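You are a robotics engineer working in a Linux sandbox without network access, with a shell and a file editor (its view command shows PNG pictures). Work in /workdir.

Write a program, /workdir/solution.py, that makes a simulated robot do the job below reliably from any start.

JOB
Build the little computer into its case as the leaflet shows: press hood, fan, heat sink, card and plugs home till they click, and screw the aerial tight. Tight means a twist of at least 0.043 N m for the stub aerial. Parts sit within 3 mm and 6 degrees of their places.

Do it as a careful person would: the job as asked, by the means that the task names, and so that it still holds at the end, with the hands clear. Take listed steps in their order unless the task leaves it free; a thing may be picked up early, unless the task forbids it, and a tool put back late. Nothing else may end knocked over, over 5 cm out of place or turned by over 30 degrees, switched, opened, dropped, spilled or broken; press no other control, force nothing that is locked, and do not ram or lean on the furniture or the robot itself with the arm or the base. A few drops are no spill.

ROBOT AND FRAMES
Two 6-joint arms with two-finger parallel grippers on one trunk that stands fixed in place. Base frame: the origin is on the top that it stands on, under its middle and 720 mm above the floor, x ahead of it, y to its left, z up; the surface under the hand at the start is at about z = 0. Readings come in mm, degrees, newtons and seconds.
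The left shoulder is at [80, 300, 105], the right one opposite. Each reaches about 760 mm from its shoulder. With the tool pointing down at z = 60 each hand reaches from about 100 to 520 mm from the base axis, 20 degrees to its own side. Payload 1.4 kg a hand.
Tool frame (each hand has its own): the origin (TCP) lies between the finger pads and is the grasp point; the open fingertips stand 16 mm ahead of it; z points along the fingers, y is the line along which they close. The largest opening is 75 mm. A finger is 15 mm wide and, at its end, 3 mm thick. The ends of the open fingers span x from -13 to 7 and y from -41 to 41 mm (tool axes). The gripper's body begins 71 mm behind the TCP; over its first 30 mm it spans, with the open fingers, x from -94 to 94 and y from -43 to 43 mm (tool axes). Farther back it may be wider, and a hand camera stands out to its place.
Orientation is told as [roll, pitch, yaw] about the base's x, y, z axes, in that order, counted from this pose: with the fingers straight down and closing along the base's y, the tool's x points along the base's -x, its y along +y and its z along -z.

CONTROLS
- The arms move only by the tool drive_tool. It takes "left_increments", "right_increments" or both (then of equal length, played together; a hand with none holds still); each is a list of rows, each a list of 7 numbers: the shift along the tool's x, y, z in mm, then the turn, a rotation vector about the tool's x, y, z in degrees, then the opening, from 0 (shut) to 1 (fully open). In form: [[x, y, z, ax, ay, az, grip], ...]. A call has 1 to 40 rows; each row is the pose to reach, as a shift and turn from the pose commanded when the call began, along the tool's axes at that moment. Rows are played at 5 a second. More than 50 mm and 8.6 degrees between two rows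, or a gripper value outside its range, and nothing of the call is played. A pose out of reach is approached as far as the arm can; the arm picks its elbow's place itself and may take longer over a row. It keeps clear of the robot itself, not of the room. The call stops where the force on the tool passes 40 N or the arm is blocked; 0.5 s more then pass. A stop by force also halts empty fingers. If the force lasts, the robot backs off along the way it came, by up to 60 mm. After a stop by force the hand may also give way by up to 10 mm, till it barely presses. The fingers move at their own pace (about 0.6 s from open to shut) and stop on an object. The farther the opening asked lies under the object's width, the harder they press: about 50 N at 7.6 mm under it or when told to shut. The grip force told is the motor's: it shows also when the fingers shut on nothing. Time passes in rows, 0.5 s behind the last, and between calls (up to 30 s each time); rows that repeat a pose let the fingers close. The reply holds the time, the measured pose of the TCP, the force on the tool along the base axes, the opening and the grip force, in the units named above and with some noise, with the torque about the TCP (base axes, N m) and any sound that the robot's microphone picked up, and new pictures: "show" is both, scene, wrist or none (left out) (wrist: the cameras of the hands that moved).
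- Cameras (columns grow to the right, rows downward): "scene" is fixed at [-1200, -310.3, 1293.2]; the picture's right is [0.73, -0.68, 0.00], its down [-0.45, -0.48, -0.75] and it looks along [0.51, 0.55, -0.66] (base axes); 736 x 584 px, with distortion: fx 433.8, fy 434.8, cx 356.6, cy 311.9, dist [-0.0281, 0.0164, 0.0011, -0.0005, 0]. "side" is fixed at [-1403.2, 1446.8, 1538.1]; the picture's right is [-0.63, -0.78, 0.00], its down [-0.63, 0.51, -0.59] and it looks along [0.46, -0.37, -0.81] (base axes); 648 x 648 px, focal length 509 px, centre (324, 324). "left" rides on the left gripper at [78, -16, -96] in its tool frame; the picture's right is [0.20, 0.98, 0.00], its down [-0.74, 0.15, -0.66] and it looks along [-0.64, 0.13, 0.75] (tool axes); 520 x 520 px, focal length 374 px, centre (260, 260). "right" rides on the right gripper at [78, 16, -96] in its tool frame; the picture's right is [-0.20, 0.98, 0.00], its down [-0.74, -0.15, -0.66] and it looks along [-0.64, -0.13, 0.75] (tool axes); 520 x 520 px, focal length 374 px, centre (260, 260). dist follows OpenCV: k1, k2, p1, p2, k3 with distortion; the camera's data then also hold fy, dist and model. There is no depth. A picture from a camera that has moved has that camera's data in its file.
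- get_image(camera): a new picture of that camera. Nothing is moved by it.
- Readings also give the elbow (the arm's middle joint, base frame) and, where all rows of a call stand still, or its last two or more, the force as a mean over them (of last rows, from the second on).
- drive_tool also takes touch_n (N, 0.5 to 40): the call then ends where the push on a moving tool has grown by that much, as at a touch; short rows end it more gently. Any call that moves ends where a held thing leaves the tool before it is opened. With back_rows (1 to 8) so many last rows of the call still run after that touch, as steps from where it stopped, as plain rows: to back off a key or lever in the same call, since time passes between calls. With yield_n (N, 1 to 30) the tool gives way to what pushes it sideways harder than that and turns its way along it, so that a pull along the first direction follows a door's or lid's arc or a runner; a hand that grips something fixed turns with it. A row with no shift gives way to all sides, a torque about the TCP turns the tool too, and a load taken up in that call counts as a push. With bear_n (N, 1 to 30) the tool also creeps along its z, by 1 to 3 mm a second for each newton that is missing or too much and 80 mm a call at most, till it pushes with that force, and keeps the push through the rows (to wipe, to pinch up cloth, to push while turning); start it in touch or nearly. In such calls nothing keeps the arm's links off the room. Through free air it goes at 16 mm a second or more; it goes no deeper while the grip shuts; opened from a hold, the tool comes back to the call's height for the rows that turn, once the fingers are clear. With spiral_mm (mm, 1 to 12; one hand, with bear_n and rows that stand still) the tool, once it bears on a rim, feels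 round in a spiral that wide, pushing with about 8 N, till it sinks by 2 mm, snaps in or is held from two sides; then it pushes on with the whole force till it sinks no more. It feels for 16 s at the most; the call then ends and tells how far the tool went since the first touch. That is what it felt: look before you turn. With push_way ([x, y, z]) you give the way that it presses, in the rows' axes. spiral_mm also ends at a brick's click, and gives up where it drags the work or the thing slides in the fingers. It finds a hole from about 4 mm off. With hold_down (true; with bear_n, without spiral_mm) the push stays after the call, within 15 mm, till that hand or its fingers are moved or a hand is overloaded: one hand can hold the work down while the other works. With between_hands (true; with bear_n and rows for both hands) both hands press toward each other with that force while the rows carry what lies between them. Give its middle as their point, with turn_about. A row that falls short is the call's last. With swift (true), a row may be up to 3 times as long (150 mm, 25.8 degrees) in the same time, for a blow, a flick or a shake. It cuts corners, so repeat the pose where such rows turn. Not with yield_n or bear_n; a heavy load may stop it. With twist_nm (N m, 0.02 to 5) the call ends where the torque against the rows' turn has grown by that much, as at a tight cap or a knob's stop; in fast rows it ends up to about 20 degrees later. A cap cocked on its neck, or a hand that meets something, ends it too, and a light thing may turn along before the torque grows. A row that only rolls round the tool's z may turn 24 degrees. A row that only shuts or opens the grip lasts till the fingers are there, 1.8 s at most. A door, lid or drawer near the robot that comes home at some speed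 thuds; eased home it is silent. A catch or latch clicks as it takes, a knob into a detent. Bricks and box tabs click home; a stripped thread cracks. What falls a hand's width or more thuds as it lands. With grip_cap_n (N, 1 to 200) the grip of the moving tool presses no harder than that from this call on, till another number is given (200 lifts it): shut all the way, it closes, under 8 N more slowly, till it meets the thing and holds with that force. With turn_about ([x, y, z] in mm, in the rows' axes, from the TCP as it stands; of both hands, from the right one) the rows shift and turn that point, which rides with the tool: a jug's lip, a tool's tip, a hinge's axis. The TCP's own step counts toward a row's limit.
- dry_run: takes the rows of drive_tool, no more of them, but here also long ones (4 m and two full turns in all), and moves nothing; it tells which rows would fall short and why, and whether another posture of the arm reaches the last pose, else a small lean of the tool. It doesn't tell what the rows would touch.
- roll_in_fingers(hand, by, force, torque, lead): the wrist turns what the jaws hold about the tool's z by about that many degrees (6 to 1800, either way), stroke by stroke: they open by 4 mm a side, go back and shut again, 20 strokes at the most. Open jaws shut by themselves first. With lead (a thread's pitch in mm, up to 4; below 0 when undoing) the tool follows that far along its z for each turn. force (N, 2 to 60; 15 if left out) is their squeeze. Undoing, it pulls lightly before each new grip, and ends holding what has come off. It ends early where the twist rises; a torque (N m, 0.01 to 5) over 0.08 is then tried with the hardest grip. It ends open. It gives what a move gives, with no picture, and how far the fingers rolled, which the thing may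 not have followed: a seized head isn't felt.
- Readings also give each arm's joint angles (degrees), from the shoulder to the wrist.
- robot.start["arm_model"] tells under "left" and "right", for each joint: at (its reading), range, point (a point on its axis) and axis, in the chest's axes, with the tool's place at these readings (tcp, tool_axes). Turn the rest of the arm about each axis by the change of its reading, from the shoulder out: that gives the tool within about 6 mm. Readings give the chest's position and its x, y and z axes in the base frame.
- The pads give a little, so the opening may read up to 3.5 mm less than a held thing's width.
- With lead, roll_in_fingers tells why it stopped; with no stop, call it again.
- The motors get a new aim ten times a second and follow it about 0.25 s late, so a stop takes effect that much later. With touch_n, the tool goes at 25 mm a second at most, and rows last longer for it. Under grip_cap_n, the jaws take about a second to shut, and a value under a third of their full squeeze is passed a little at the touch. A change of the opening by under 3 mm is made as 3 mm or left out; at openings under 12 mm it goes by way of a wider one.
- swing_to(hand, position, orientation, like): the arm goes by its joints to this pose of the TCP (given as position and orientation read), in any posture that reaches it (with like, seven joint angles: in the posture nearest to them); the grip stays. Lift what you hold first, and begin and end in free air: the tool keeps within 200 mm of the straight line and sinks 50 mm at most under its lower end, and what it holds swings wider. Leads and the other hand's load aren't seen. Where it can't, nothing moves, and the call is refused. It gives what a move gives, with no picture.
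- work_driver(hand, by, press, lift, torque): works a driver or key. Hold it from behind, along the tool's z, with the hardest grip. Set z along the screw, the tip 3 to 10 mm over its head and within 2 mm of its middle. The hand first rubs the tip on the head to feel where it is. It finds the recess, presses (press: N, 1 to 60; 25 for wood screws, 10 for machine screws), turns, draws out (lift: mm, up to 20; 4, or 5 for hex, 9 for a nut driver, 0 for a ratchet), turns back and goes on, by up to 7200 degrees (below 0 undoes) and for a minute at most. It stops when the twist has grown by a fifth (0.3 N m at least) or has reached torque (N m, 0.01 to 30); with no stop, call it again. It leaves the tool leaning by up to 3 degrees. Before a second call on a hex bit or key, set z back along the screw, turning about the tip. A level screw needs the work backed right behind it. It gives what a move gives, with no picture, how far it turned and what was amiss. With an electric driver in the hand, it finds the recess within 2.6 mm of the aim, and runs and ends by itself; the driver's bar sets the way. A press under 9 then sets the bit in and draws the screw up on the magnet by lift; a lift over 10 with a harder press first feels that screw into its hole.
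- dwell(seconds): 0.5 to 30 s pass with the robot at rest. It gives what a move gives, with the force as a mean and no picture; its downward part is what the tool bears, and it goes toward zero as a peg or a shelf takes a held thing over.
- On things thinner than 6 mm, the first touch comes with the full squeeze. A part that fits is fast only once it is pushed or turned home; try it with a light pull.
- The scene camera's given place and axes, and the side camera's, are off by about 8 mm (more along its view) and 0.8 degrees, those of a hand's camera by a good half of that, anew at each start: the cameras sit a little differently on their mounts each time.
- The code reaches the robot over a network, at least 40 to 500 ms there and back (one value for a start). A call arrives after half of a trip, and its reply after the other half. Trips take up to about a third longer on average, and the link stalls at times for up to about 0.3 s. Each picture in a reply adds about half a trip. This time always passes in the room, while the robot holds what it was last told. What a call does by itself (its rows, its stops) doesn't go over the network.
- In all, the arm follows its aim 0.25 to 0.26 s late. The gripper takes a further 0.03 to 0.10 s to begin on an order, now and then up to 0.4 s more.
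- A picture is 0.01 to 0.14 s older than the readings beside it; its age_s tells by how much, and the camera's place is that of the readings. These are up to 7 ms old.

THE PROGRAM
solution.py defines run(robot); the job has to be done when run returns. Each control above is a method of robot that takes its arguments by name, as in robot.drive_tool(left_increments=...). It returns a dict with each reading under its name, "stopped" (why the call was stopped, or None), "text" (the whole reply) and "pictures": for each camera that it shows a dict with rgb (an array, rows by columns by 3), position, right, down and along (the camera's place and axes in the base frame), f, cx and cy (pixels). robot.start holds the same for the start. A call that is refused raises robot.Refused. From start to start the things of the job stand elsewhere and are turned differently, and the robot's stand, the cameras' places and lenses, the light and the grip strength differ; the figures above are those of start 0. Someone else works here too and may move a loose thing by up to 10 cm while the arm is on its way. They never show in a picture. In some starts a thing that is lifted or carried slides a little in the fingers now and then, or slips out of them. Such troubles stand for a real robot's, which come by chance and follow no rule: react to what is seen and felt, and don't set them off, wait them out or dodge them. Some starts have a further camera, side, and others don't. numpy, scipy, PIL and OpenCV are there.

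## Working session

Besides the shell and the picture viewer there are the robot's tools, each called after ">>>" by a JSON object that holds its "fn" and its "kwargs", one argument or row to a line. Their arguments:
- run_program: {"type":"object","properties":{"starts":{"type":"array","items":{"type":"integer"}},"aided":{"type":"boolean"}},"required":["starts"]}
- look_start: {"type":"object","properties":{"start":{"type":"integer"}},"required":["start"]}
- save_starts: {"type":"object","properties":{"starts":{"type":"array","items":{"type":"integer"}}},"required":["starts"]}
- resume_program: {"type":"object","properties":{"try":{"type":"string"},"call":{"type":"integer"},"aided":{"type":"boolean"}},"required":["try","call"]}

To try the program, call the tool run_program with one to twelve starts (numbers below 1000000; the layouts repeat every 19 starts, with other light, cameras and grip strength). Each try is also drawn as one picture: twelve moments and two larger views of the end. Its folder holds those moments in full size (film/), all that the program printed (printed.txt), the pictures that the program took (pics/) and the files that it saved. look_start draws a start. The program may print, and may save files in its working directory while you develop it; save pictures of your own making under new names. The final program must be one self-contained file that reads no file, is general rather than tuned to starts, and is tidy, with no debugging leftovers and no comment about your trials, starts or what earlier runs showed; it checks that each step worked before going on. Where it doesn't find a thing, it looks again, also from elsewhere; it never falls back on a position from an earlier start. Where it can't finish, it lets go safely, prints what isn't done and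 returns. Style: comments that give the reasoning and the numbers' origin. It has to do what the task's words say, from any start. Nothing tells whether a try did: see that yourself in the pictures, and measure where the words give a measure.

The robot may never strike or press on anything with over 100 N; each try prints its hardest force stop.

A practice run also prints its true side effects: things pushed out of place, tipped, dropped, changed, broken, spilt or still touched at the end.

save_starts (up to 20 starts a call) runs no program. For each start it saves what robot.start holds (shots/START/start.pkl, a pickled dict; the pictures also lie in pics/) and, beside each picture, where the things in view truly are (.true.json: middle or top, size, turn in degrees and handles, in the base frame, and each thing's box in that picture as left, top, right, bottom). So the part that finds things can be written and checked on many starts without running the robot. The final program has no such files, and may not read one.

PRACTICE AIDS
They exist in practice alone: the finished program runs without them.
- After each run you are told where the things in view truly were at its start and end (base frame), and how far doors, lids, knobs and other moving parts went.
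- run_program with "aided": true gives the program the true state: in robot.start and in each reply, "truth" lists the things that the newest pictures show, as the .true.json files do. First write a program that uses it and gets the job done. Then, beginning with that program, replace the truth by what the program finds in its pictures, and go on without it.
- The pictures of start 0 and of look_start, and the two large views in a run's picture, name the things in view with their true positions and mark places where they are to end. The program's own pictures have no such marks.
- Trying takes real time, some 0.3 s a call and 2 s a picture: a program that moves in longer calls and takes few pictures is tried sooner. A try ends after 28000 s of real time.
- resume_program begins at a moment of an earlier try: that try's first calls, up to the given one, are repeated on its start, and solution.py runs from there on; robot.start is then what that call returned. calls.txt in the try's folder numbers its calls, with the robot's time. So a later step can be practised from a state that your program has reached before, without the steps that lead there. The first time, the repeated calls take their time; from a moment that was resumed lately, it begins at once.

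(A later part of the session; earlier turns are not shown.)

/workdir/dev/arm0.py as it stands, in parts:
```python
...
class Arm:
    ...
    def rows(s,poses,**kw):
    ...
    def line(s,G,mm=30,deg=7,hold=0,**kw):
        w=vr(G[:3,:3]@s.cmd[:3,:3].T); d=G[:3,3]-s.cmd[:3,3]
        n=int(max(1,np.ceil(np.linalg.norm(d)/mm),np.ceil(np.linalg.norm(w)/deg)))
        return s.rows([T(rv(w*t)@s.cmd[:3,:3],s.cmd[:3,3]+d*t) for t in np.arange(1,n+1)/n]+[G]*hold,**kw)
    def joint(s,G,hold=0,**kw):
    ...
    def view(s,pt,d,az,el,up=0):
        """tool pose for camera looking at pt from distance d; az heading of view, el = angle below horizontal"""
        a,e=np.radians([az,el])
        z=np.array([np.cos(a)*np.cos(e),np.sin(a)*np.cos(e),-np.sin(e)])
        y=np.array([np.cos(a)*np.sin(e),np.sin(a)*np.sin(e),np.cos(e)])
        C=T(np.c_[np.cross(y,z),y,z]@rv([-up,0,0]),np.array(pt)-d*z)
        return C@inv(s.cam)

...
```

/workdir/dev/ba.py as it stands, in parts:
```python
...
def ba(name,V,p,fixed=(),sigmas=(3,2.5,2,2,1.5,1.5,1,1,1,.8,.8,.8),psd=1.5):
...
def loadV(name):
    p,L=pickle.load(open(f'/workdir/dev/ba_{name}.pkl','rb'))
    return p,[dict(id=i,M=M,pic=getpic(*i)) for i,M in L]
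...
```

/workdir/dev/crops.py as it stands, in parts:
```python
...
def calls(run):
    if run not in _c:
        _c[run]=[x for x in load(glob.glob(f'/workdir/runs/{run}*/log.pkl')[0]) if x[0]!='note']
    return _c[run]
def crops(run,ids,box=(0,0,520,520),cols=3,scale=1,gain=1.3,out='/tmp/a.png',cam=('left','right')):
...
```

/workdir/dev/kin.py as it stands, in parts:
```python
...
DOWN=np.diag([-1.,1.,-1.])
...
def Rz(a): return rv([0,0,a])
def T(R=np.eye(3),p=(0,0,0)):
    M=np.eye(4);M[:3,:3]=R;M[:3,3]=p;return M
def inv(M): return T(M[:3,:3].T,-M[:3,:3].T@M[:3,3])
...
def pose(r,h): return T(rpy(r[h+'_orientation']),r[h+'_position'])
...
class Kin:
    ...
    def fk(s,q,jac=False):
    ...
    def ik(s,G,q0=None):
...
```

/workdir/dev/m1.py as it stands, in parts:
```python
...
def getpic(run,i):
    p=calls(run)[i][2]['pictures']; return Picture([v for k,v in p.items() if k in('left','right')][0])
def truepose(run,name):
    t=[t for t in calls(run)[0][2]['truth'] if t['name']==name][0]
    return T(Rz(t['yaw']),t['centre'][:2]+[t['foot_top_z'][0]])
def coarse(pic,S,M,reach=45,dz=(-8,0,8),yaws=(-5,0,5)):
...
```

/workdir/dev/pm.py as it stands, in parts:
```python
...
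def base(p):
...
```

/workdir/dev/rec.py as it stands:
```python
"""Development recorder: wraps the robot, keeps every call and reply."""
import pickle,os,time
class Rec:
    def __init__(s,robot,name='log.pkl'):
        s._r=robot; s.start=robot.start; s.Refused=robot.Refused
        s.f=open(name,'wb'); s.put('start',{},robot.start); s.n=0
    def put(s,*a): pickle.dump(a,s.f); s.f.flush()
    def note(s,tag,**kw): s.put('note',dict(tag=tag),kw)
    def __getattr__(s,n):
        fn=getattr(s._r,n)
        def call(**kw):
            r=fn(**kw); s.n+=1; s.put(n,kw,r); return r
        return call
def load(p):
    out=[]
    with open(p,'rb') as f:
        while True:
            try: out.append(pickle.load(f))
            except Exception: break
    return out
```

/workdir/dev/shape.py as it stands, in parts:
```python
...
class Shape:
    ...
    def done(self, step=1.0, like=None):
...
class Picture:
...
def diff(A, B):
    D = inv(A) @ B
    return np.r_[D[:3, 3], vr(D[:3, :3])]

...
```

View /tmp/a.png

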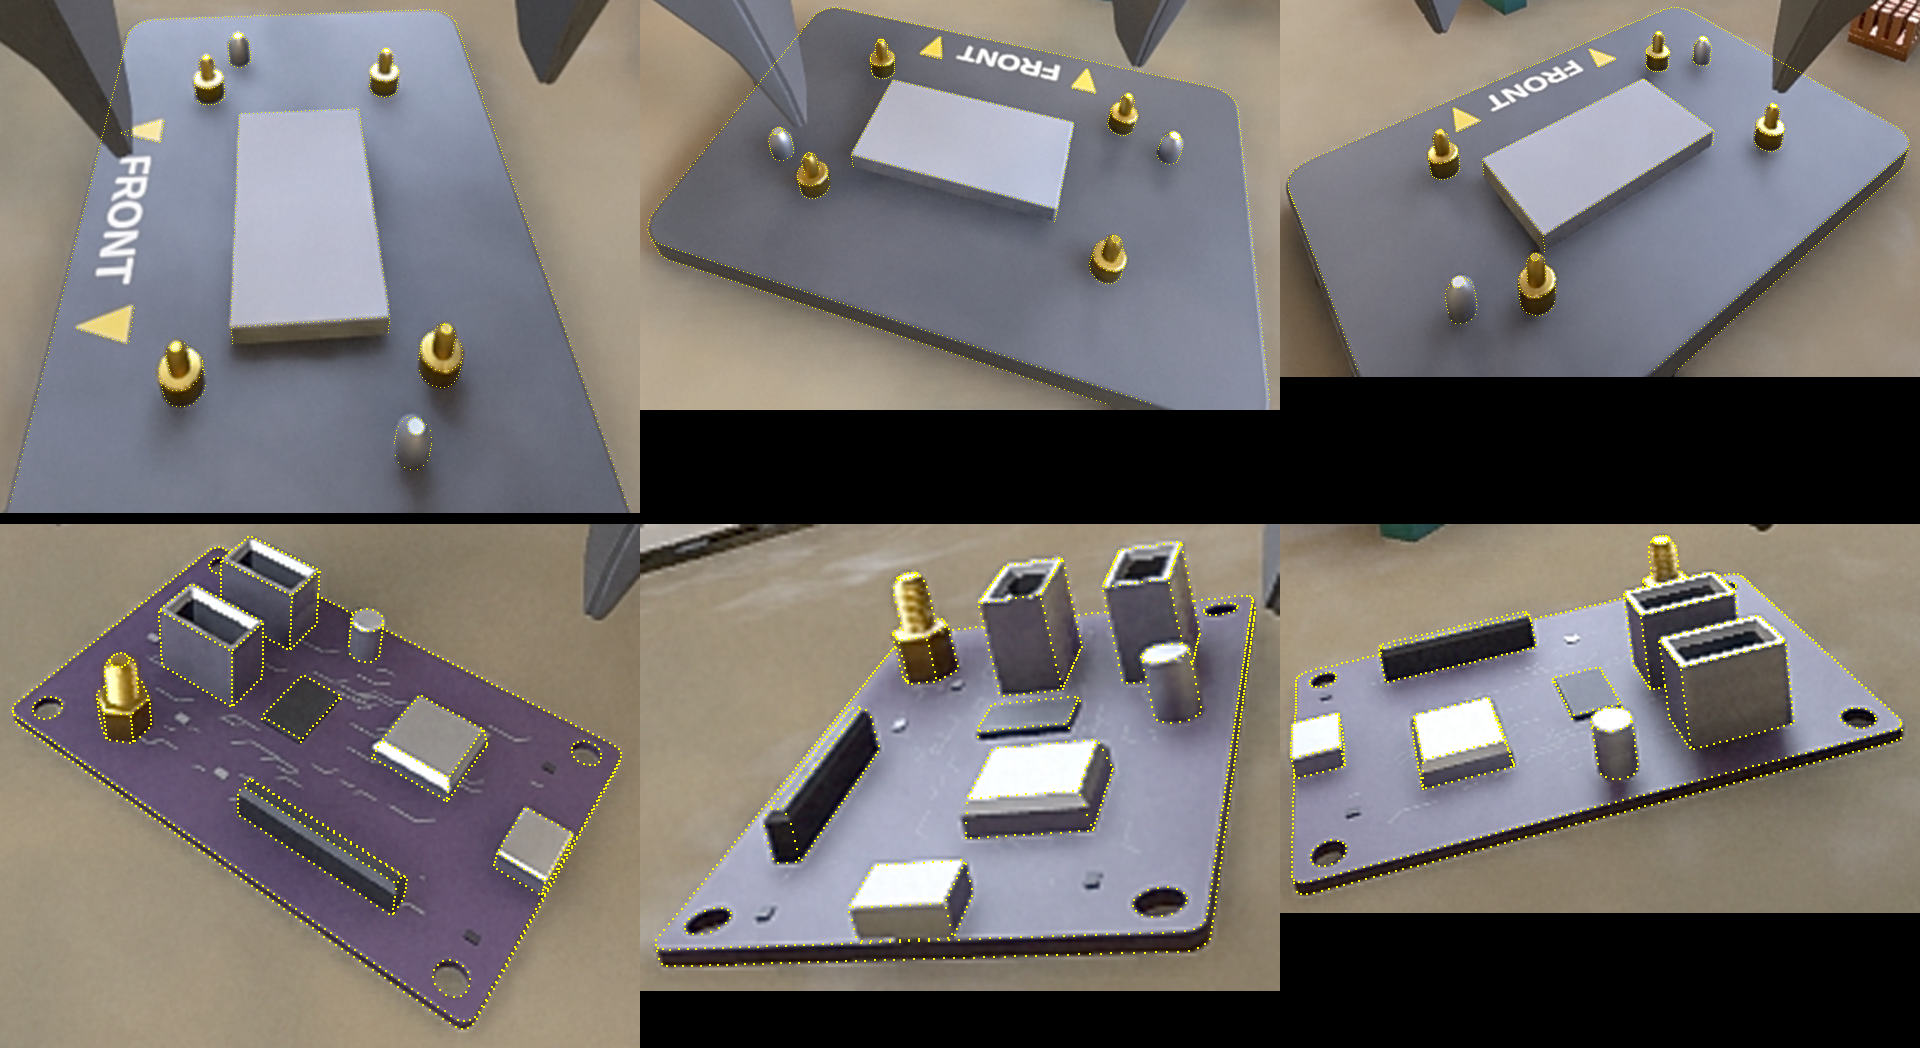

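View /tmp/b.png

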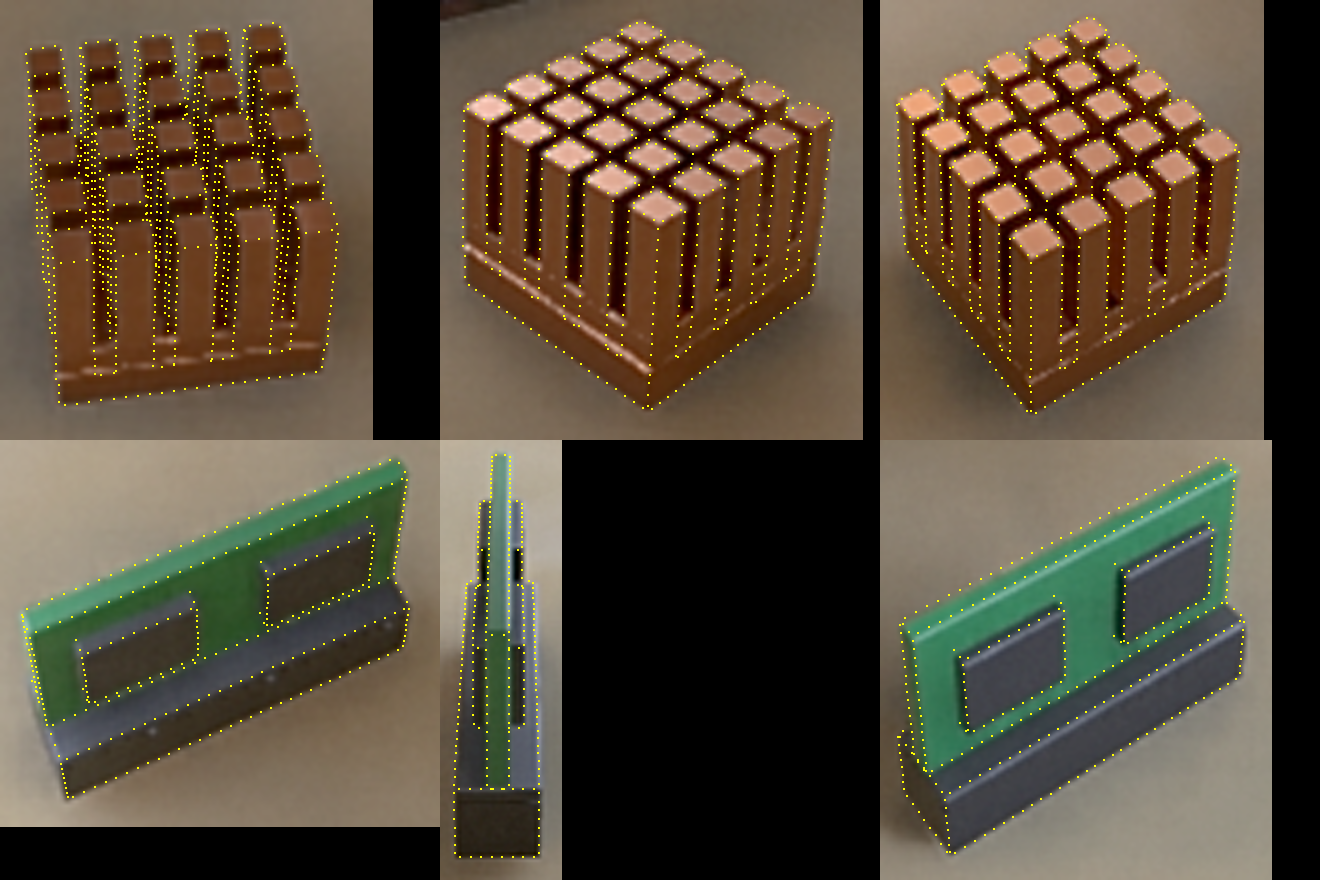

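View /tmp/c.png

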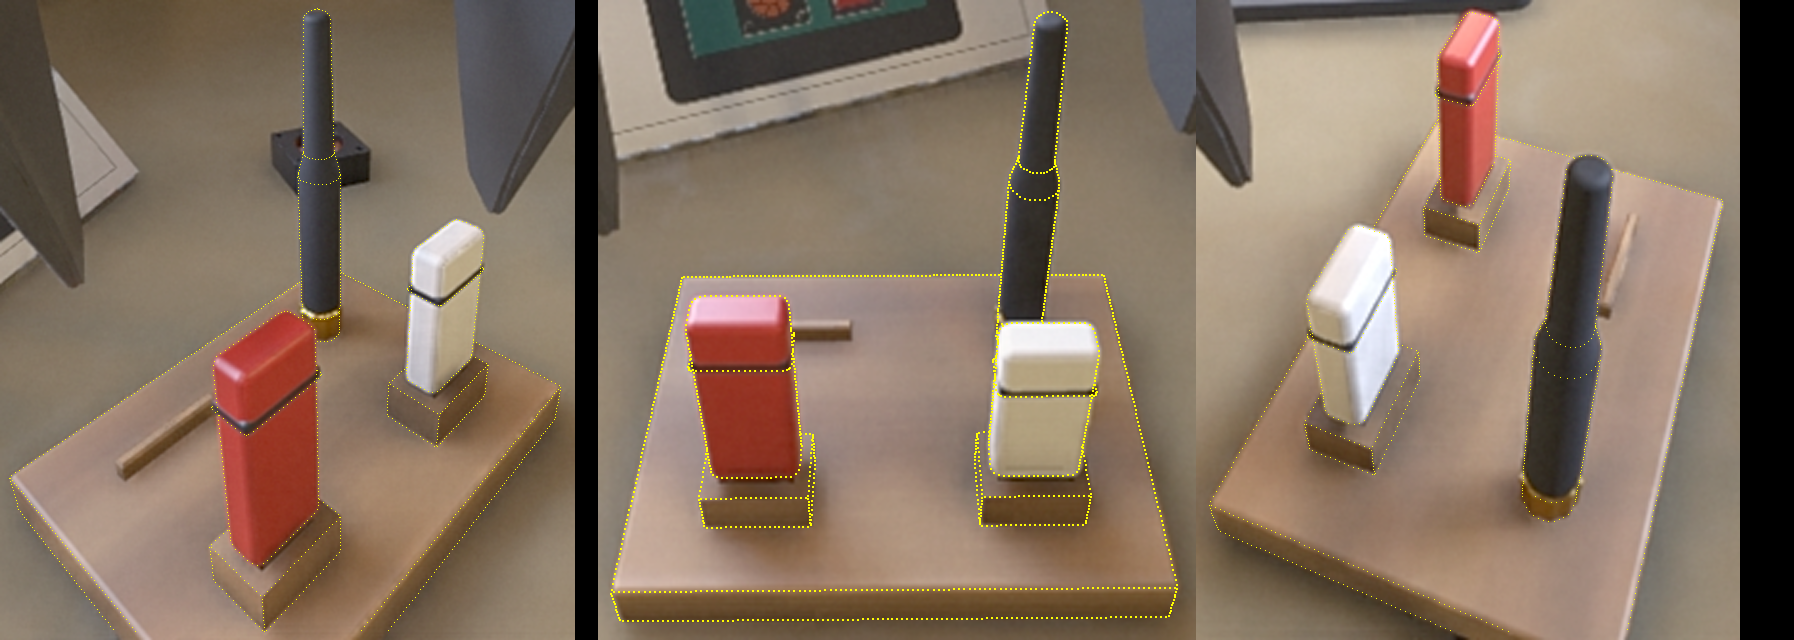

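```bash
cd /workdir/dev
cat > kerr.py <<'EOF'
from ba import *
from scipy.optimize import least_squares
for run,h in (('004','left'),('004','right'),('005','left')):
    obs=[]; K=Kin(calls(run)[0][2],h)
    for name in ("case base","computer board","case hood","cooling fan","heat sink","servo card","plug holder"):
        p,L=pickle.load(open(f'ba_{name}.pkl','rb'))
        for id,M in L:
            r=calls(run)[id[1]][2] if id[0]==run else None
            if r and h in r['pictures'] and not (name=='heat sink' and id[1]==29):
                q=np.array(r[h+'_joint angles'])[[0,1,3,4,5,6]]
                W=truepose(run,name)
                if name=='case base': W=W@T(p=[0,0,2.6]); M=M.copy(); M[:3,3]*=.994
                kw=calls(run)[id[1]][1][h+'_increments']
                obs.append(dict(i=id[1],name=name,q=q,P=pose(r,h),cam=inv(pose(r,h))@Picture(r['pictures'][h]).cam,M=M,W=W))
    obs.sort(key=lambda o:o['i'])
    print('=====',run,h)
    for o in obs:
        Pt=o['W']@inv(o['M'])@inv(o['cam'])
        qt,_=K.ik(Pt,o['q']); qr,_=K.ik(o['P'],o['q'])
        print(o['i'],o['name'][:9].ljust(9),o['q'].round(),'dP',diff(o['P'],Pt).round(1),'dq',(qt-qr).round(1),'fk',np.abs(qr-o['q']).max().round(2))
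EOF
python3 kerr.py
```

```text
===== 004 left
21 case hood [ 31.  25.  89.  82. 104. -51.] dP [ 3.   0.9 -1.2  0.4  0.1 -3.8] dq [-0.8  0.6 -1.3  0.9  0.   3.1] fk 0.05
22 case hood [ 12.  -2. 113.  62.  80. -68.] dP [ 1.6 -1.7 -3.1  0.8  0.4 -3.7] dq [-0.5  0.8 -1.4  1.6 -0.   3.1] fk 0.08
23 case hood [ 16. -27. 132.  47.  91. -10.] dP [ 2.2  2.9 -2.7  0.1  1.1 -3.6] dq [-1.8  0.5 -1.   1.6 -0.7  2. ] fk 0.1
24 case hood [ 15.  10. 101.  68.  90. -10.] dP [ 0.1  2.1 -4.  -0.2  0.8 -3.5] dq [-0.7  0.7 -1.6  1.6  0.4  2.8] fk 0.12
25 case hood [ 17.   2. 110.  62. 100.  46.] dP [-3.6  4.6 -2.4 -1.   0.8 -3.3] dq [-1.4  0.4 -1.1  1.8 -0.1  2.1] fk 0.06
26 case hood [-2. 26. 87. 83. 76. 30.] dP [-4.8  0.2 -5.6 -0.7  0.5 -3.8] dq [-0.8  1.5 -2.8  2.3  0.6  2.8] fk 0.15
27 case hood [ 24.  12. 100.  77. 110. 100.] dP [-7.2  0.8 -0.7 -1.2 -0.2 -3.4] dq [-1.1  0.  -0.7  1.6  0.1  2.7] fk 0.04
28 case hood [  7.   3. 108.  70.  92.  97.] dP [-5.8  0.8 -2.3 -1.4 -0.4 -3.4] dq [-1.   0.3 -0.9  2.   0.2  2.5] fk 0.13
30 heat sink [ 31.  14. 110.  25.  90. -11.] dP [ 5.7  4.7 -3.6  0.   1.7 -3.3] dq [-1.2  0.  -0.8  2.5 -0.3  2.3] fk 0.13
31 heat sink [ 31.  38.  68.  68.  90. -11.] dP [ 3.7  5.  -4.  -0.1  1.3 -3.7] dq [-1.   0.8 -2.   2.6  0.2  2.7] fk 0.09
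32 heat sink [ 30.  31.  83.  57. 103.  41.] dP [-0.6  5.1 -2.2 -0.5  1.2 -2.6] dq [-0.9 -0.  -0.6  1.7 -0.6  1.9] fk 0.07
33 heat sink [ 34.  35.  76.  76. 115.  94.] dP [-7.2  2.  -0.7 -1.4 -0.1 -3.3] dq [-0.8  0.1 -1.   2.   0.1  3. ] fk 0.04
34 heat sink [23. 30. 86. 67. 96. 96.] dP [-7.2  1.7 -2.8 -1.9 -0.2 -3.5] dq [-0.9  0.5 -1.6  2.9 -0.   2.7] fk 0.06
35 case base [ 61.  27.  86.  82. 104. -52.] dP [ 4.6 -0.9  1.1  1.1  0.9 -3.5] dq [-0.8  1.  -1.   1.3  0.2  3. ] fk 0.07
36 case base [ 44.   4. 113.  56.  80. -65.] dP [ 5.5 -4.2 -2.9  0.8  1.  -3.6] dq [-0.6  0.2 -0.6  1.7  0.4  2.8] fk 0.04
37 case base [ 46. -18. 132.  38.  90. -10.] dP [ 6.2  4.2 -2.7 -0.2  1.3 -3.3] dq [-1.7 -0.2 -0.3  1.7 -0.3  1.8] fk 0.07
38 case base [ 45.  15. 101.  63.  90. -11.] dP [ 4.1  4.3 -3.  -0.2  1.2 -3.5] dq [-1.1  0.3 -0.9  1.7  0.4  2.4] fk 0.05
39 case base [ 46.   7. 110.  57. 100.  44.] dP [-1.5  7.4 -2.8 -1.5  1.3 -3.2] dq [-1.3  0.2 -1.   2.5  0.1  2.2] fk 0.12
40 case base [28. 30. 83. 82. 76. 31.] dP [-4.4  4.  -4.7 -1.2  0.5 -3.9] dq [-1.1  1.2 -2.2  2.3  1.   2.6] fk 0.08
41 case base [ 52.  13. 102.  72. 111.  97.] dP [-7.3  3.9  0.4 -1.7 -0.7 -3.2] dq [-0.9  0.  -0.5  2.1  0.6  3. ] fk 0.05
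42 case base [ 36.   7. 110.  64.  92.  96.] dP [-8.1  2.8 -1.9 -1.9 -0.7 -3.5] dq [-1.2  0.4 -1.   2.6  0.5  2.4] fk 0.09
43 computer  [ 78. -34. 142.  46.  92.  10.] dP [ 8.4  6.9 -3.2 -1.3  2.  -3.3] dq [-2.  -0.4 -0.1  2.7  0.1  1.6] fk 0.11
44 computer  [ 72. -12. 127.  62.  98.  56.] dP [-2.3  9.2 -0.2 -2.3  0.3 -3.3] dq [-1.5  0.1 -0.2  2.1  1.   2.1] fk 0.07
45 computer  [ 48.  10. 116.  73.  72.  34.] dP [-4.2  4.9 -3.4 -1.6  0.5 -4.1] dq [-1.3  1.2 -1.2  1.8  1.6  2.3] fk 0.1
===== 004 right
1 cooling f [  5.  19. 102.  62.  94.  94.] dP [-6.5  0.9  2.1 -0.5 -0.5  1.8] dq [-0.8 -0.6  1.1 -1.1  0.6  0.9] fk 0.08
2 cooling f [ 0. 42. 69. 80. 78. 34.] dP [-5.4  0.7  2.4  1.2 -1.2  1.5] dq [ 0.2  0.7 -0.9 -0.2  1.6  1.8] fk 0.08
3 cooling f [ 15.  -4. 125.  28.  90. -10.] dP [-0.8 -1.5  0.3  1.5  0.7  1.9] dq [ 0.3  0.6 -0.8  0.6  1.7  2.2] fk 0.05
4 cooling f [ 15.  26.  87.  61.  90. -10.] dP [-2.4 -0.8  0.6  1.9  0.1  1.8] dq [ 0.5  0.5 -0.6 -0.1  1.9  2.3] fk 0.06
5 cooling f [ 15.  18. 102.  51.  77. -63.] dP [0.9 0.6 0.3 1.1 1.7 2. ] dq [ 0.8 -0.   0.2 -0.5  2.1  2.8] fk 0.09
6 plug hold [33. 19. 83. 76. 90. 97.] dP [-6.   1.4  1.6 -0.  -1.4  2.3] dq [-0.3 -0.1  0.3 -0.   1.4  2. ] fk 0.06
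7 plug hold [ 44.  26.  79.  81. 111.  96.] dP [-5.   2.3  2.1 -0.1 -1.2  2.7] dq [-0.3 -0.   0.2 -0.2  1.3  2.5] fk 0.06
8 plug hold [ 44.  16.  83.  74. 102.  48.] dP [-2.6  0.2  0.7  1.6 -1.   2. ] dq [ 0.4  0.7 -0.9  0.8  1.8  2.5] fk 0.06
9 plug hold [ 37.  14.  90.  68.  80. -67.] dP [-0.4  1.6 -0.2  1.1  2.   2. ] dq [ 1.2 -0.2  0.3 -0.5  2.4  3.2] fk 0.06
10 servo car [ 55.  -1. 122.  60.  94.  92.] dP [-6.7  0.5  1.5  0.  -2.1  1.6] dq [-0.1 -0.1  0.1  0.1  2.1  1.5] fk 0.04
11 servo car [49. 24. 98. 71. 79. 30.] dP [-5.4 -1.7  2.7  1.8 -1.6  1.5] dq [ 0.4  0.3 -0.1 -0.7  2.4  1.9] fk 0.05
12 servo car [ 68. -13. 137.  24.  90. -10.] dP [ 2.  -2.5  1.6  1.7  1.1  1.8] dq [ 0.3  0.9 -0.4  0.4  2.   2.1] fk 0.08
13 servo car [ 67.  37.  80.  84.  90. -10.] dP [-5.  -2.3  4.1  2.6  0.9  2. ] dq [ 0.7  1.7 -1.1 -0.1  2.5  2.7] fk 0.16
14 servo car [ 67.  12. 109.  55.  90. -10.] dP [ 0.  -1.9  2.6  2.3  0.3  1.7] dq [ 0.6  0.3  0.3 -0.6  2.4  2.4] fk 0.07
15 servo car [ 70.   1. 123.  46.  78. -61.] dP [ 5.   0.9  0.6  1.5 -0.   2.8] dq [-0.6 -1.2  1.7 -1.8  0.6  2.5] fk 0.03
16 case base [56. 38. 66. 76. 91. 97.] dP [-4.7  0.3  6.   0.4 -2.2  1.9] dq [ 0.2  0.4  0.4 -0.1  2.1  2.1] fk 0.04
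17 case base [ 62.  39.  64.  70. 100.  44.] dP [-3.7 -2.4  4.8  1.7 -0.5  2.5] dq [-0.3  1.  -0.8  0.6  1.5  2.4] fk 0.09
18 case base [ 62.  16. 101.  37.  91. -10.] dP [ 1.4 -1.4  3.5  2.4  1.3  2.1] dq [ 0.6  1.1 -0.8  0.6  2.8  2.7] fk 0.07
19 case base [ 62.  35.  71.  66.  80. -65.] dP [0.2 2.1 4.  1.1 2.1 2.2] dq [ 1.  -0.   1.1 -1.3  2.6  3.2] fk 0.04
===== 005 left
1 computer  [ 57.  14. 109.  73. 100. -48.] dP [17.2  3.8 -5.1  1.2  1.4 -1.6] dq [-2.8 -0.1 -1.4  2.9  1.  -0.8] fk 0.05
2 computer  [ 36. -13. 130.  53.  77. -64.] dP [16.4  0.3 -6.8  1.8  1.4 -1.8] dq [-4.   1.  -1.4  3.6 -0.1 -2.8] fk 0.09
3 computer  [ 38. -42. 148.  43.  86. -31.] dP [18.   3.8 -5.1  1.1  1.7 -1.5] dq [-6.4 -1.1  0.3  3.4 -3.3 -4.3] fk 0.14
4 computer  [ 44. -20. 137.  44.  93. -25.] dP [17.2  5.  -5.6  0.7  1.8 -1.5] dq [-3.7 -1.7  0.4  3.1 -1.  -1.9] fk 0.09
5 computer  [ 48.  35.  89.  86.  99. -15.] dP [11.4  8.2 -7.   0.2  1.5 -1.8] dq [-1.6 -0.2 -1.5  3.   1.   0.6] fk 0.09
6 computer  [ 47.   9. 114.  62.  99. -19.] dP [13.9  6.1 -6.   0.2  1.8 -1.3] dq [-1.9 -1.1 -0.2  2.8  0.6 -0.3] fk 0.08
7 computer  [ 65. -29. 149.  36. 128.  24.] dP [13.9  9.6 -1.8 -0.5  1.2 -0.2] dq [-0.8 -3.3  2.   2.4 -0.3  0.3] fk 0.09
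8 computer  [ 46.  -3. 124.  56. 112.  32.] dP [10.   7.5 -4.9 -0.9  0.9 -0.7] dq [ 0.2 -1.9  0.8  2.5  0.3  1.4] fk 0.1
9 computer  [29. 24. 96. 80. 92. 25.] dP [ 7.5  5.4 -8.7 -1.1  1.1 -1.8] dq [-0.2 -0.7 -1.1  3.2  0.6  1.6] fk 0.06
10 computer  [ 53.   4. 119.  72. 123.  88.] dP [ 4.9  4.  -3.7 -0.8 -0.4 -0.8] dq [ 1.6  0.  -0.   2.  -0.   3.2] fk 0.1
11 computer  [ 34.   1. 120.  69. 106.  84.] dP [ 5.6  3.1 -5.2 -1.1 -0.4 -1.1] dq [ 1.8  0.1 -0.9  2.4  0.2  3.3] fk 0.11
12 case hood [-19. -22. 126.  60.  62. -86.] dP [ 9.6 -1.7 -3.6  1.7  0.4 -3. ] dq [-2.8  2.2 -1.7  2.8 -0.5 -0.9] fk 0.06
14 case hood [ 44. -21. 137.  51. 137.  44.] dP [ 9.6  5.5 -2.2 -1.2  1.  -0.9] dq [ 0.9 -0.5  0.7  3.   0.3  3.8] fk 0.09
```

```bash
cd /workdir; cat > solution.py <<'EOF'
import sys,os; sys.path.insert(0,'/workdir/dev')
from arm0 import *
from rec import Rec
np.set_printoptions(precision=2,suppress=True,linewidth=170)
def extra(r): return [l for l in r['text'].split('\n') if not l.startswith(('left_','right_','chest','time','head')) and 'joints allow' not in l]
def run(robot):
    robot=Rec(robot)
    truth=robot.start['truth']
    A=Arm(robot,'left');B=Arm(robot,'right')
    # fingers in their own pictures
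    for g in (1,.75,.5,.25,0,1):
        A.g=B.g=g
        A.line(A.cmd,hold=4,show='wrist'); B.line(B.cmd,hold=4,show='wrist'); print(robot.n,'open',A.r['left_opening'],B.r['right_opening'])
    # swing to a known command
    r=robot.swing_to(hand='left',position=[300,130,140],orientation=[0,0,-30]); A.r=r; A.cmd=T(Rz(-30)@DOWN,[300,130,140]); print(r['left_position'],r['left_orientation'],extra(r))
    B.line(T(DOWN,[300,-300,140]))
    for yaw in (-30,-90,-140):
        A.line(T(Rz(yaw)@DOWN,[300,130,140]))
        r=B.joint(B.view([300,130,180],330,68,28,up=10),hold=2,show='wrist'); print(robot.n,'grip',yaw,extra(r))
    B.line(T(DOWN,[300,-300,140]))
    # small steps over the base
    A.line(T(Rz(-40)@DOWN,[280,100,130])); G=T(Rz(-40)@DOWN,[270,95,75]); A.line(G,hold=2,show='wrist')
    q0,_=A.K.ik(G,A.q)
    for a in [0,.3,.6,.9,1.2,1.5,1.8,2.1,1.8,1.5,1.2,.9,.6,.3,0,-.3,-.6,-.9,-1.2,-.9,-.6,-.3,0,0,0]:
        qc=q0+a*np.array([1,1,-1,1,1,1])
        r=A.rows([A.K.fk(qc)]*2,show='wrist'); qr,_=A.K.ik(A.P,A.q)
        robot.note('step',qc=qc); print(robot.n,a,qr-q0,'lag',qc-qr,r['left_mean force'] if 'left_mean force' in r else '')
    r=robot.dwell(seconds=10); A.r=r; qr,_=A.K.ik(A.P,A.q); print('dwell',qc-qr)
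EOF
```

```text
(no output)
```

>>> {"fn": "run_program", "kwargs": {
  "starts": [7],
  "aided": true
}}

```text
start 7: the program ran to its end; ended at 80 s after 49 calls; force stops 0; side effects: none; picture: runs/006_start7/film.png
truly, at the start (base frame, mm): case base middle [276.0, 92.0, 12.0], turned -173.0 degrees; computer board middle [81.0, 111.0, 9.0], turned -52.0 degrees; heat sink middle [408.0, 99.0, 9.0], turned 108.0 degrees; servo card middle [169.0, -56.0, 13.0], turned -117.0 degrees; case hood middle [337.0, 233.0, 22.0], turned 11.0 degrees; cooling fan middle [403.0, -216.0, 8.0], turned -134.0 degrees; stub aerial middle [357.0, -109.0, 58.0], turned -109.0 degrees; trackball receiver middle [320.0, -94.0, 37.0], turned -109.0 degrees; memory stick middle [338.0, -41.0, 41.0], turned -109.0 degrees; trackball ball middle [245.0, -212.0, 25.0], turned 8.0 degrees; small dish middle [245.0, -212.0, 11.0], turned -94.0 degrees; small dish middle [232.0, 395.0, 11.0], turned -90.0 degrees; wrist rest middle [307.0, 480.0, 12.0], turned 0.0 degrees; plug holder middle [348.0, -74.0, 11.0], turned -109.0 degrees; key cap middle [347.0, 570.0, 8.0], turned -90.0 degrees; leaflet middle [578.0, 38.0, 118.0], turned -87.0 degrees
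truly, at the end (base frame, mm): case base middle [276.0, 92.0, 12.0], turned -173.0 degrees; computer board middle [81.0, 111.0, 9.0], turned -52.0 degrees; heat sink middle [408.0, 99.0, 9.0], turned 108.0 degrees; servo card middle [169.0, -56.0, 13.0], turned -117.0 degrees; case hood middle [337.0, 233.0, 22.0], turned 11.0 degrees; cooling fan middle [403.0, -216.0, 8.0], turned -134.0 degrees; stub aerial middle [357.0, -109.0, 58.0], turned -109.0 degrees; trackball receiver middle [320.0, -94.0, 37.0], turned -109.0 degrees; memory stick middle [338.0, -41.0, 41.0], turned -109.0 degrees; trackball ball middle [245.0, -212.0, 25.0], turned 8.0 degrees; small dish middle [245.0, -212.0, 11.0], turned -94.0 degrees; plug holder middle [348.0, -74.0, 11.0], turned -109.0 degrees; small dish middle [232.0, 395.0, 11.0], turned -90.0 degrees; leaflet middle [578.0, 38.0, 118.0], turned -87.0 degrees; wrist rest middle [307.0, 480.0, 12.0], turned 0.0 degrees
2 open 74.9 74.9
4 open 56.2 56.2
6 open 37.8 37.8
8 open 19.1 19.1
10 open 0.0 0.0
12 open 74.9 74.9
[304.1, 126.0, 139.3] [-0.7, -0.6, -30.7] []
16 grip -30 []
18 grip -90 []
20 grip -140 []
24 0 [-0.3  -0.92 -0.52  0.7  -0.56 -0.5 ] lag [ 0.3   0.92  0.52 -0.7   0.56  0.5 ] [1.35, 0.01, 1.69]
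25 0.3 [-0.24 -0.9  -0.51  0.68 -0.56 -0.44] lag [ 0.54  1.2   0.21 -0.38  0.86  0.74] 
26 0.6 [ 0.2  -0.53 -0.58  0.81  0.02  0.  ] lag [ 0.4   1.13 -0.02 -0.21  0.58  0.6 ] 
27 0.9 [ 0.65 -0.11 -0.57  0.82  0.39  0.35] lag [ 0.25  1.01 -0.33  0.08  0.51  0.55] 
28 1.2 [ 0.68 -0.11 -0.58  0.82  0.49  0.38] lag [ 0.52  1.31 -0.62  0.38  0.71  0.82] 
29 1.5 [ 1.1   0.51 -0.63  1.01  0.93  1.  ] lag [ 0.4   0.99 -0.87  0.49  0.57  0.5 ] 
30 1.8 [ 1.35  0.73 -0.64  1.19  0.9   1.05] lag [ 0.45  1.07 -1.16  0.61  0.9   0.75] 
31 2.1 [ 1.74  1.16 -0.87  1.47  1.54  1.74] lag [ 0.36  0.94 -1.23  0.63  0.56  0.36] 
32 1.8 [ 1.73  1.16 -0.94  1.43  1.55  1.73] lag [ 0.07  0.64 -0.86  0.37  0.25  0.07] 
33 1.5 [ 1.55  1.22 -0.95  1.37  1.45  1.65] lag [-0.05  0.28 -0.55  0.13  0.05 -0.15] 
34 1.2 [ 1.41  1.16 -0.98  1.37  1.46  1.71] lag [-0.21  0.04 -0.22 -0.17 -0.26 -0.51] 
35 0.9 [ 1.38  1.18 -1.    1.37  1.46  1.68] lag [-0.48 -0.28  0.1  -0.47 -0.56 -0.78] 
36 0.6 [ 1.16  1.12 -0.93  1.24  1.38  1.26] lag [-0.56 -0.52  0.33 -0.64 -0.78 -0.66] 
37 0.3 [ 0.73  1.12 -0.9   0.87  1.01  1.03] lag [-0.43 -0.82  0.6  -0.57 -0.71 -0.73] 
38 0 [ 0.38  1.02 -0.77  0.6   0.64  0.38] lag [-0.38 -1.02  0.77 -0.6  -0.64 -0.38] 
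39 -0.3 [ 0.1   1.02 -0.64  0.44  0.34  0.2 ] lag [-0.4  -1.32  0.94 -0.74 -0.64 -0.5 ] 
40 -0.6 [-0.01  0.47 -0.11 -0.03  0.38  0.19] lag [-0.59 -1.07  0.71 -0.57 -0.98 -0.79] 
41 -0.9 [-0.48  0.33  0.1  -0.23 -0.11 -0.18] lag [-0.42 -1.23  0.8  -0.67 -0.79 -0.72] 
42 -1.2 [-0.74 -0.15  0.44 -0.61 -0.28 -0.44] lag [-0.46 -1.05  0.76 -0.59 -0.92 -0.76] 
43 -0.9 [-0.75 -0.13  0.44 -0.62 -0.28 -0.45] lag [-0.15 -0.77  0.46 -0.28 -0.62 -0.45] 
44 -0.6 [-0.63 -0.1   0.42 -0.53 -0.29 -0.53] lag [ 0.03 -0.5   0.18 -0.07 -0.31 -0.07] 
45 -0.3 [-0.39 -0.15  0.48 -0.54 -0.19 -0.39] lag [ 0.09 -0.15 -0.18  0.24 -0.11  0.09] 
46 0 [-0.34 -0.15  0.48 -0.54 -0.19 -0.34] lag [ 0.34  0.15 -0.48  0.54  0.19  0.34] 
47 0 [-0.33 -0.13  0.46 -0.54 -0.19 -0.33] lag [ 0.33  0.13 -0.46  0.54  0.19  0.33] [-0.35, 0.81, -0.59]
48 0 [-0.33 -0.13  0.46 -0.54 -0.19 -0.33] lag [ 0.33  0.13 -0.46  0.54  0.19  0.33] [0.09, 0.34, -0.37]
dwell [ 0.31  0.11 -0.39  0.49  0.19  0.31]
```

```bash
cd /workdir/dev; python3 - <<'EOF'
from ba import *
crops('006',[16,18,20],(110,20,430,360),3,2,1.7)
crops('006',[1,5,9,2,6,10],(0,0,520,520),3,1.1,1.9,out='/tmp/b.png')
p,V=loadV('case base'); p=dict(p); S=base(p).done()
run='006'; K=Kin(calls(run)[0][2],'left'); q0=None; M=None
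for i in range(23,49):
    pic=getpic(run,i); r=calls(run)[i][2]; W=truepose(run,'case base')@T(p=[0,0,2.6])
    if M is None: sc,M=coarse(pic,S,inv(pic.cam)@W)
    else: M=inv(pic.cam)@Wl
    M,sc,H=fit(pic,S,M,sigmas=(3,3,2,2,1.4,1,1,.8,.8,.8)); Wl=pic.cam@M
    P=pose(r,'left'); cam=inv(P)@pic.cam; Pt=W@inv(M)@inv(cam)
    q=np.array(r['left_joint angles'])[[0,1,3,4,5,6]]
    qt,_=K.ik(Pt,q); qr,_=K.ik(P,q)
    if q0 is None: q0=qr; e0=qt-qr
    print(i,round(sc,2),(qr-q0).round(2),'true-read',(qt-qr-e0).round(2),'tcp',(Pt[:3,3]-P[:3,3]).round(2))
EOF
```

```text
23 0.78 [0. 0. 0. 0. 0. 0.] true-read [0. 0. 0. 0. 0. 0.] tcp [1.15 7.11 4.32]
24 0.79 [ 0.    0.03 -0.02 -0.01  0.    0.  ] true-read [ 0.01  0.    0.03 -0.09  0.02  0.05] tcp [1.31 6.89 4.13]
25 0.78 [ 0.06  0.05 -0.02 -0.03  0.    0.06] true-read [ 0.01 -0.01  0.03 -0.08  0.02  0.05] tcp [1.31 6.98 4.19]
26 0.78 [ 0.5   0.42 -0.08  0.09  0.58  0.5 ] true-read [-0.04 -0.05  0.06 -0.2  -0.04 -0.03] tcp [1.75 6.79 4.21]
27 0.78 [ 0.95  0.84 -0.08  0.1   0.95  0.85] true-read [ 0.02  0.04 -0.04 -0.18 -0.04  0.06] tcp [1.77 6.23 4.16]
28 0.78 [ 0.98  0.85 -0.09  0.11  1.05  0.88] true-read [ 0.02  0.01  0.01 -0.21  0.01  0.07] tcp [1.82 6.37 4.1 ]
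29 0.78 [ 1.39  1.46 -0.14  0.29  1.49  1.49] true-read [ 0.01 -0.06 -0.02 -0.3  -0.02  0.11] tcp [2.21 5.91 4.47]
30 0.77 [ 1.64  1.68 -0.14  0.47  1.46  1.54] true-read [ 0.03 -0.02  0.11 -0.39  0.01  0.1 ] tcp [2.02 6.09 3.78]
31 0.78 [ 2.03  2.11 -0.37  0.75  2.1   2.23] true-read [ 0.04  0.06 -0.01 -0.28 -0.    0.06] tcp [2.13 5.93 3.98]
32 0.77 [ 2.03  2.12 -0.44  0.72  2.11  2.23] true-read [ 0.09  0.01  0.04 -0.34  0.09  0.16] tcp [2.11 5.91 3.96]
33 0.77 [ 1.84  2.18 -0.46  0.66  2.01  2.14] true-read [ 0.23  0.03  0.06 -0.32  0.13  0.17] tcp [1.53 5.63 3.77]
34 0.77 [ 1.71  2.11 -0.49  0.65  2.02  2.21] true-read [ 0.38  0.08  0.01 -0.21  0.2   0.19] tcp [0.98 5.38 3.8 ]
35 0.77 [ 1.68  2.13 -0.51  0.66  2.02  2.18] true-read [ 0.41  0.05  0.06 -0.22  0.2   0.23] tcp [0.72 5.36 3.8 ]
36 0.77 [ 1.46  2.07 -0.44  0.52  1.94  1.76] true-read [ 0.45  0.05  0.05 -0.16  0.26  0.23] tcp [0.51 5.47 3.87]
37 0.77 [ 1.02  2.07 -0.4   0.15  1.57  1.52] true-read [ 0.44  0.09  0.01 -0.11  0.28  0.26] tcp [0.53 5.6  3.85]
38 0.78 [ 0.68  1.97 -0.27 -0.12  1.2   0.88] true-read [ 0.37  0.15 -0.06 -0.09  0.25  0.18] tcp [0.86 5.71 3.82]
39 0.77 [ 0.4   1.98 -0.14 -0.28  0.9   0.7 ] true-read [ 0.38  0.25 -0.12 -0.06  0.25  0.18] tcp [0.91 5.57 3.56]
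40 0.77 [ 0.29  1.42  0.39 -0.75  0.94  0.69] true-read [ 0.39  0.13 -0.03 -0.04  0.25  0.17] tcp [0.51 5.88 3.81]
41 0.77 [-0.18  1.29  0.59 -0.95  0.45  0.32] true-read [ 0.5   0.2  -0.08 -0.06  0.34  0.39] tcp [0.38 5.34 3.63]
42 0.78 [-0.44  0.8   0.94 -1.32  0.28  0.06] true-read [ 0.36  0.12 -0.05 -0.02  0.19  0.13] tcp [0.46 5.84 3.9 ]
43 0.78 [-0.45  0.82  0.94 -1.34  0.28  0.05] true-read [ 0.38  0.11 -0.04 -0.06  0.22  0.17] tcp [0.54 5.75 3.88]
44 0.78 [-0.34  0.85  0.91 -1.25  0.27 -0.04] true-read [ 0.23  0.06 -0.   -0.16  0.17  0.14] tcp [1.11 6.04 3.88]
45 0.78 [-0.09  0.81  0.97 -1.26  0.37  0.11] true-read [ 0.09  0.04  0.05 -0.29  0.15  0.1 ] tcp [1.84 6.32 3.74]
46 0.78 [-0.05  0.8   0.97 -1.26  0.37  0.15] true-read [ 0.04  0.06  0.03 -0.25  0.13  0.09] tcp [1.95 6.55 3.74]
47 0.78 [-0.03  0.82  0.96 -1.25  0.37  0.17] true-read [ 0.03  0.03  0.05 -0.27  0.12  0.08] tcp [1.95 6.57 3.75]
48 0.78 [-0.03  0.82  0.96 -1.25  0.37  0.17] true-read [ 0.03  0.06  0.02 -0.24  0.11  0.07] tcp [1.95 6.55 3.79]
```

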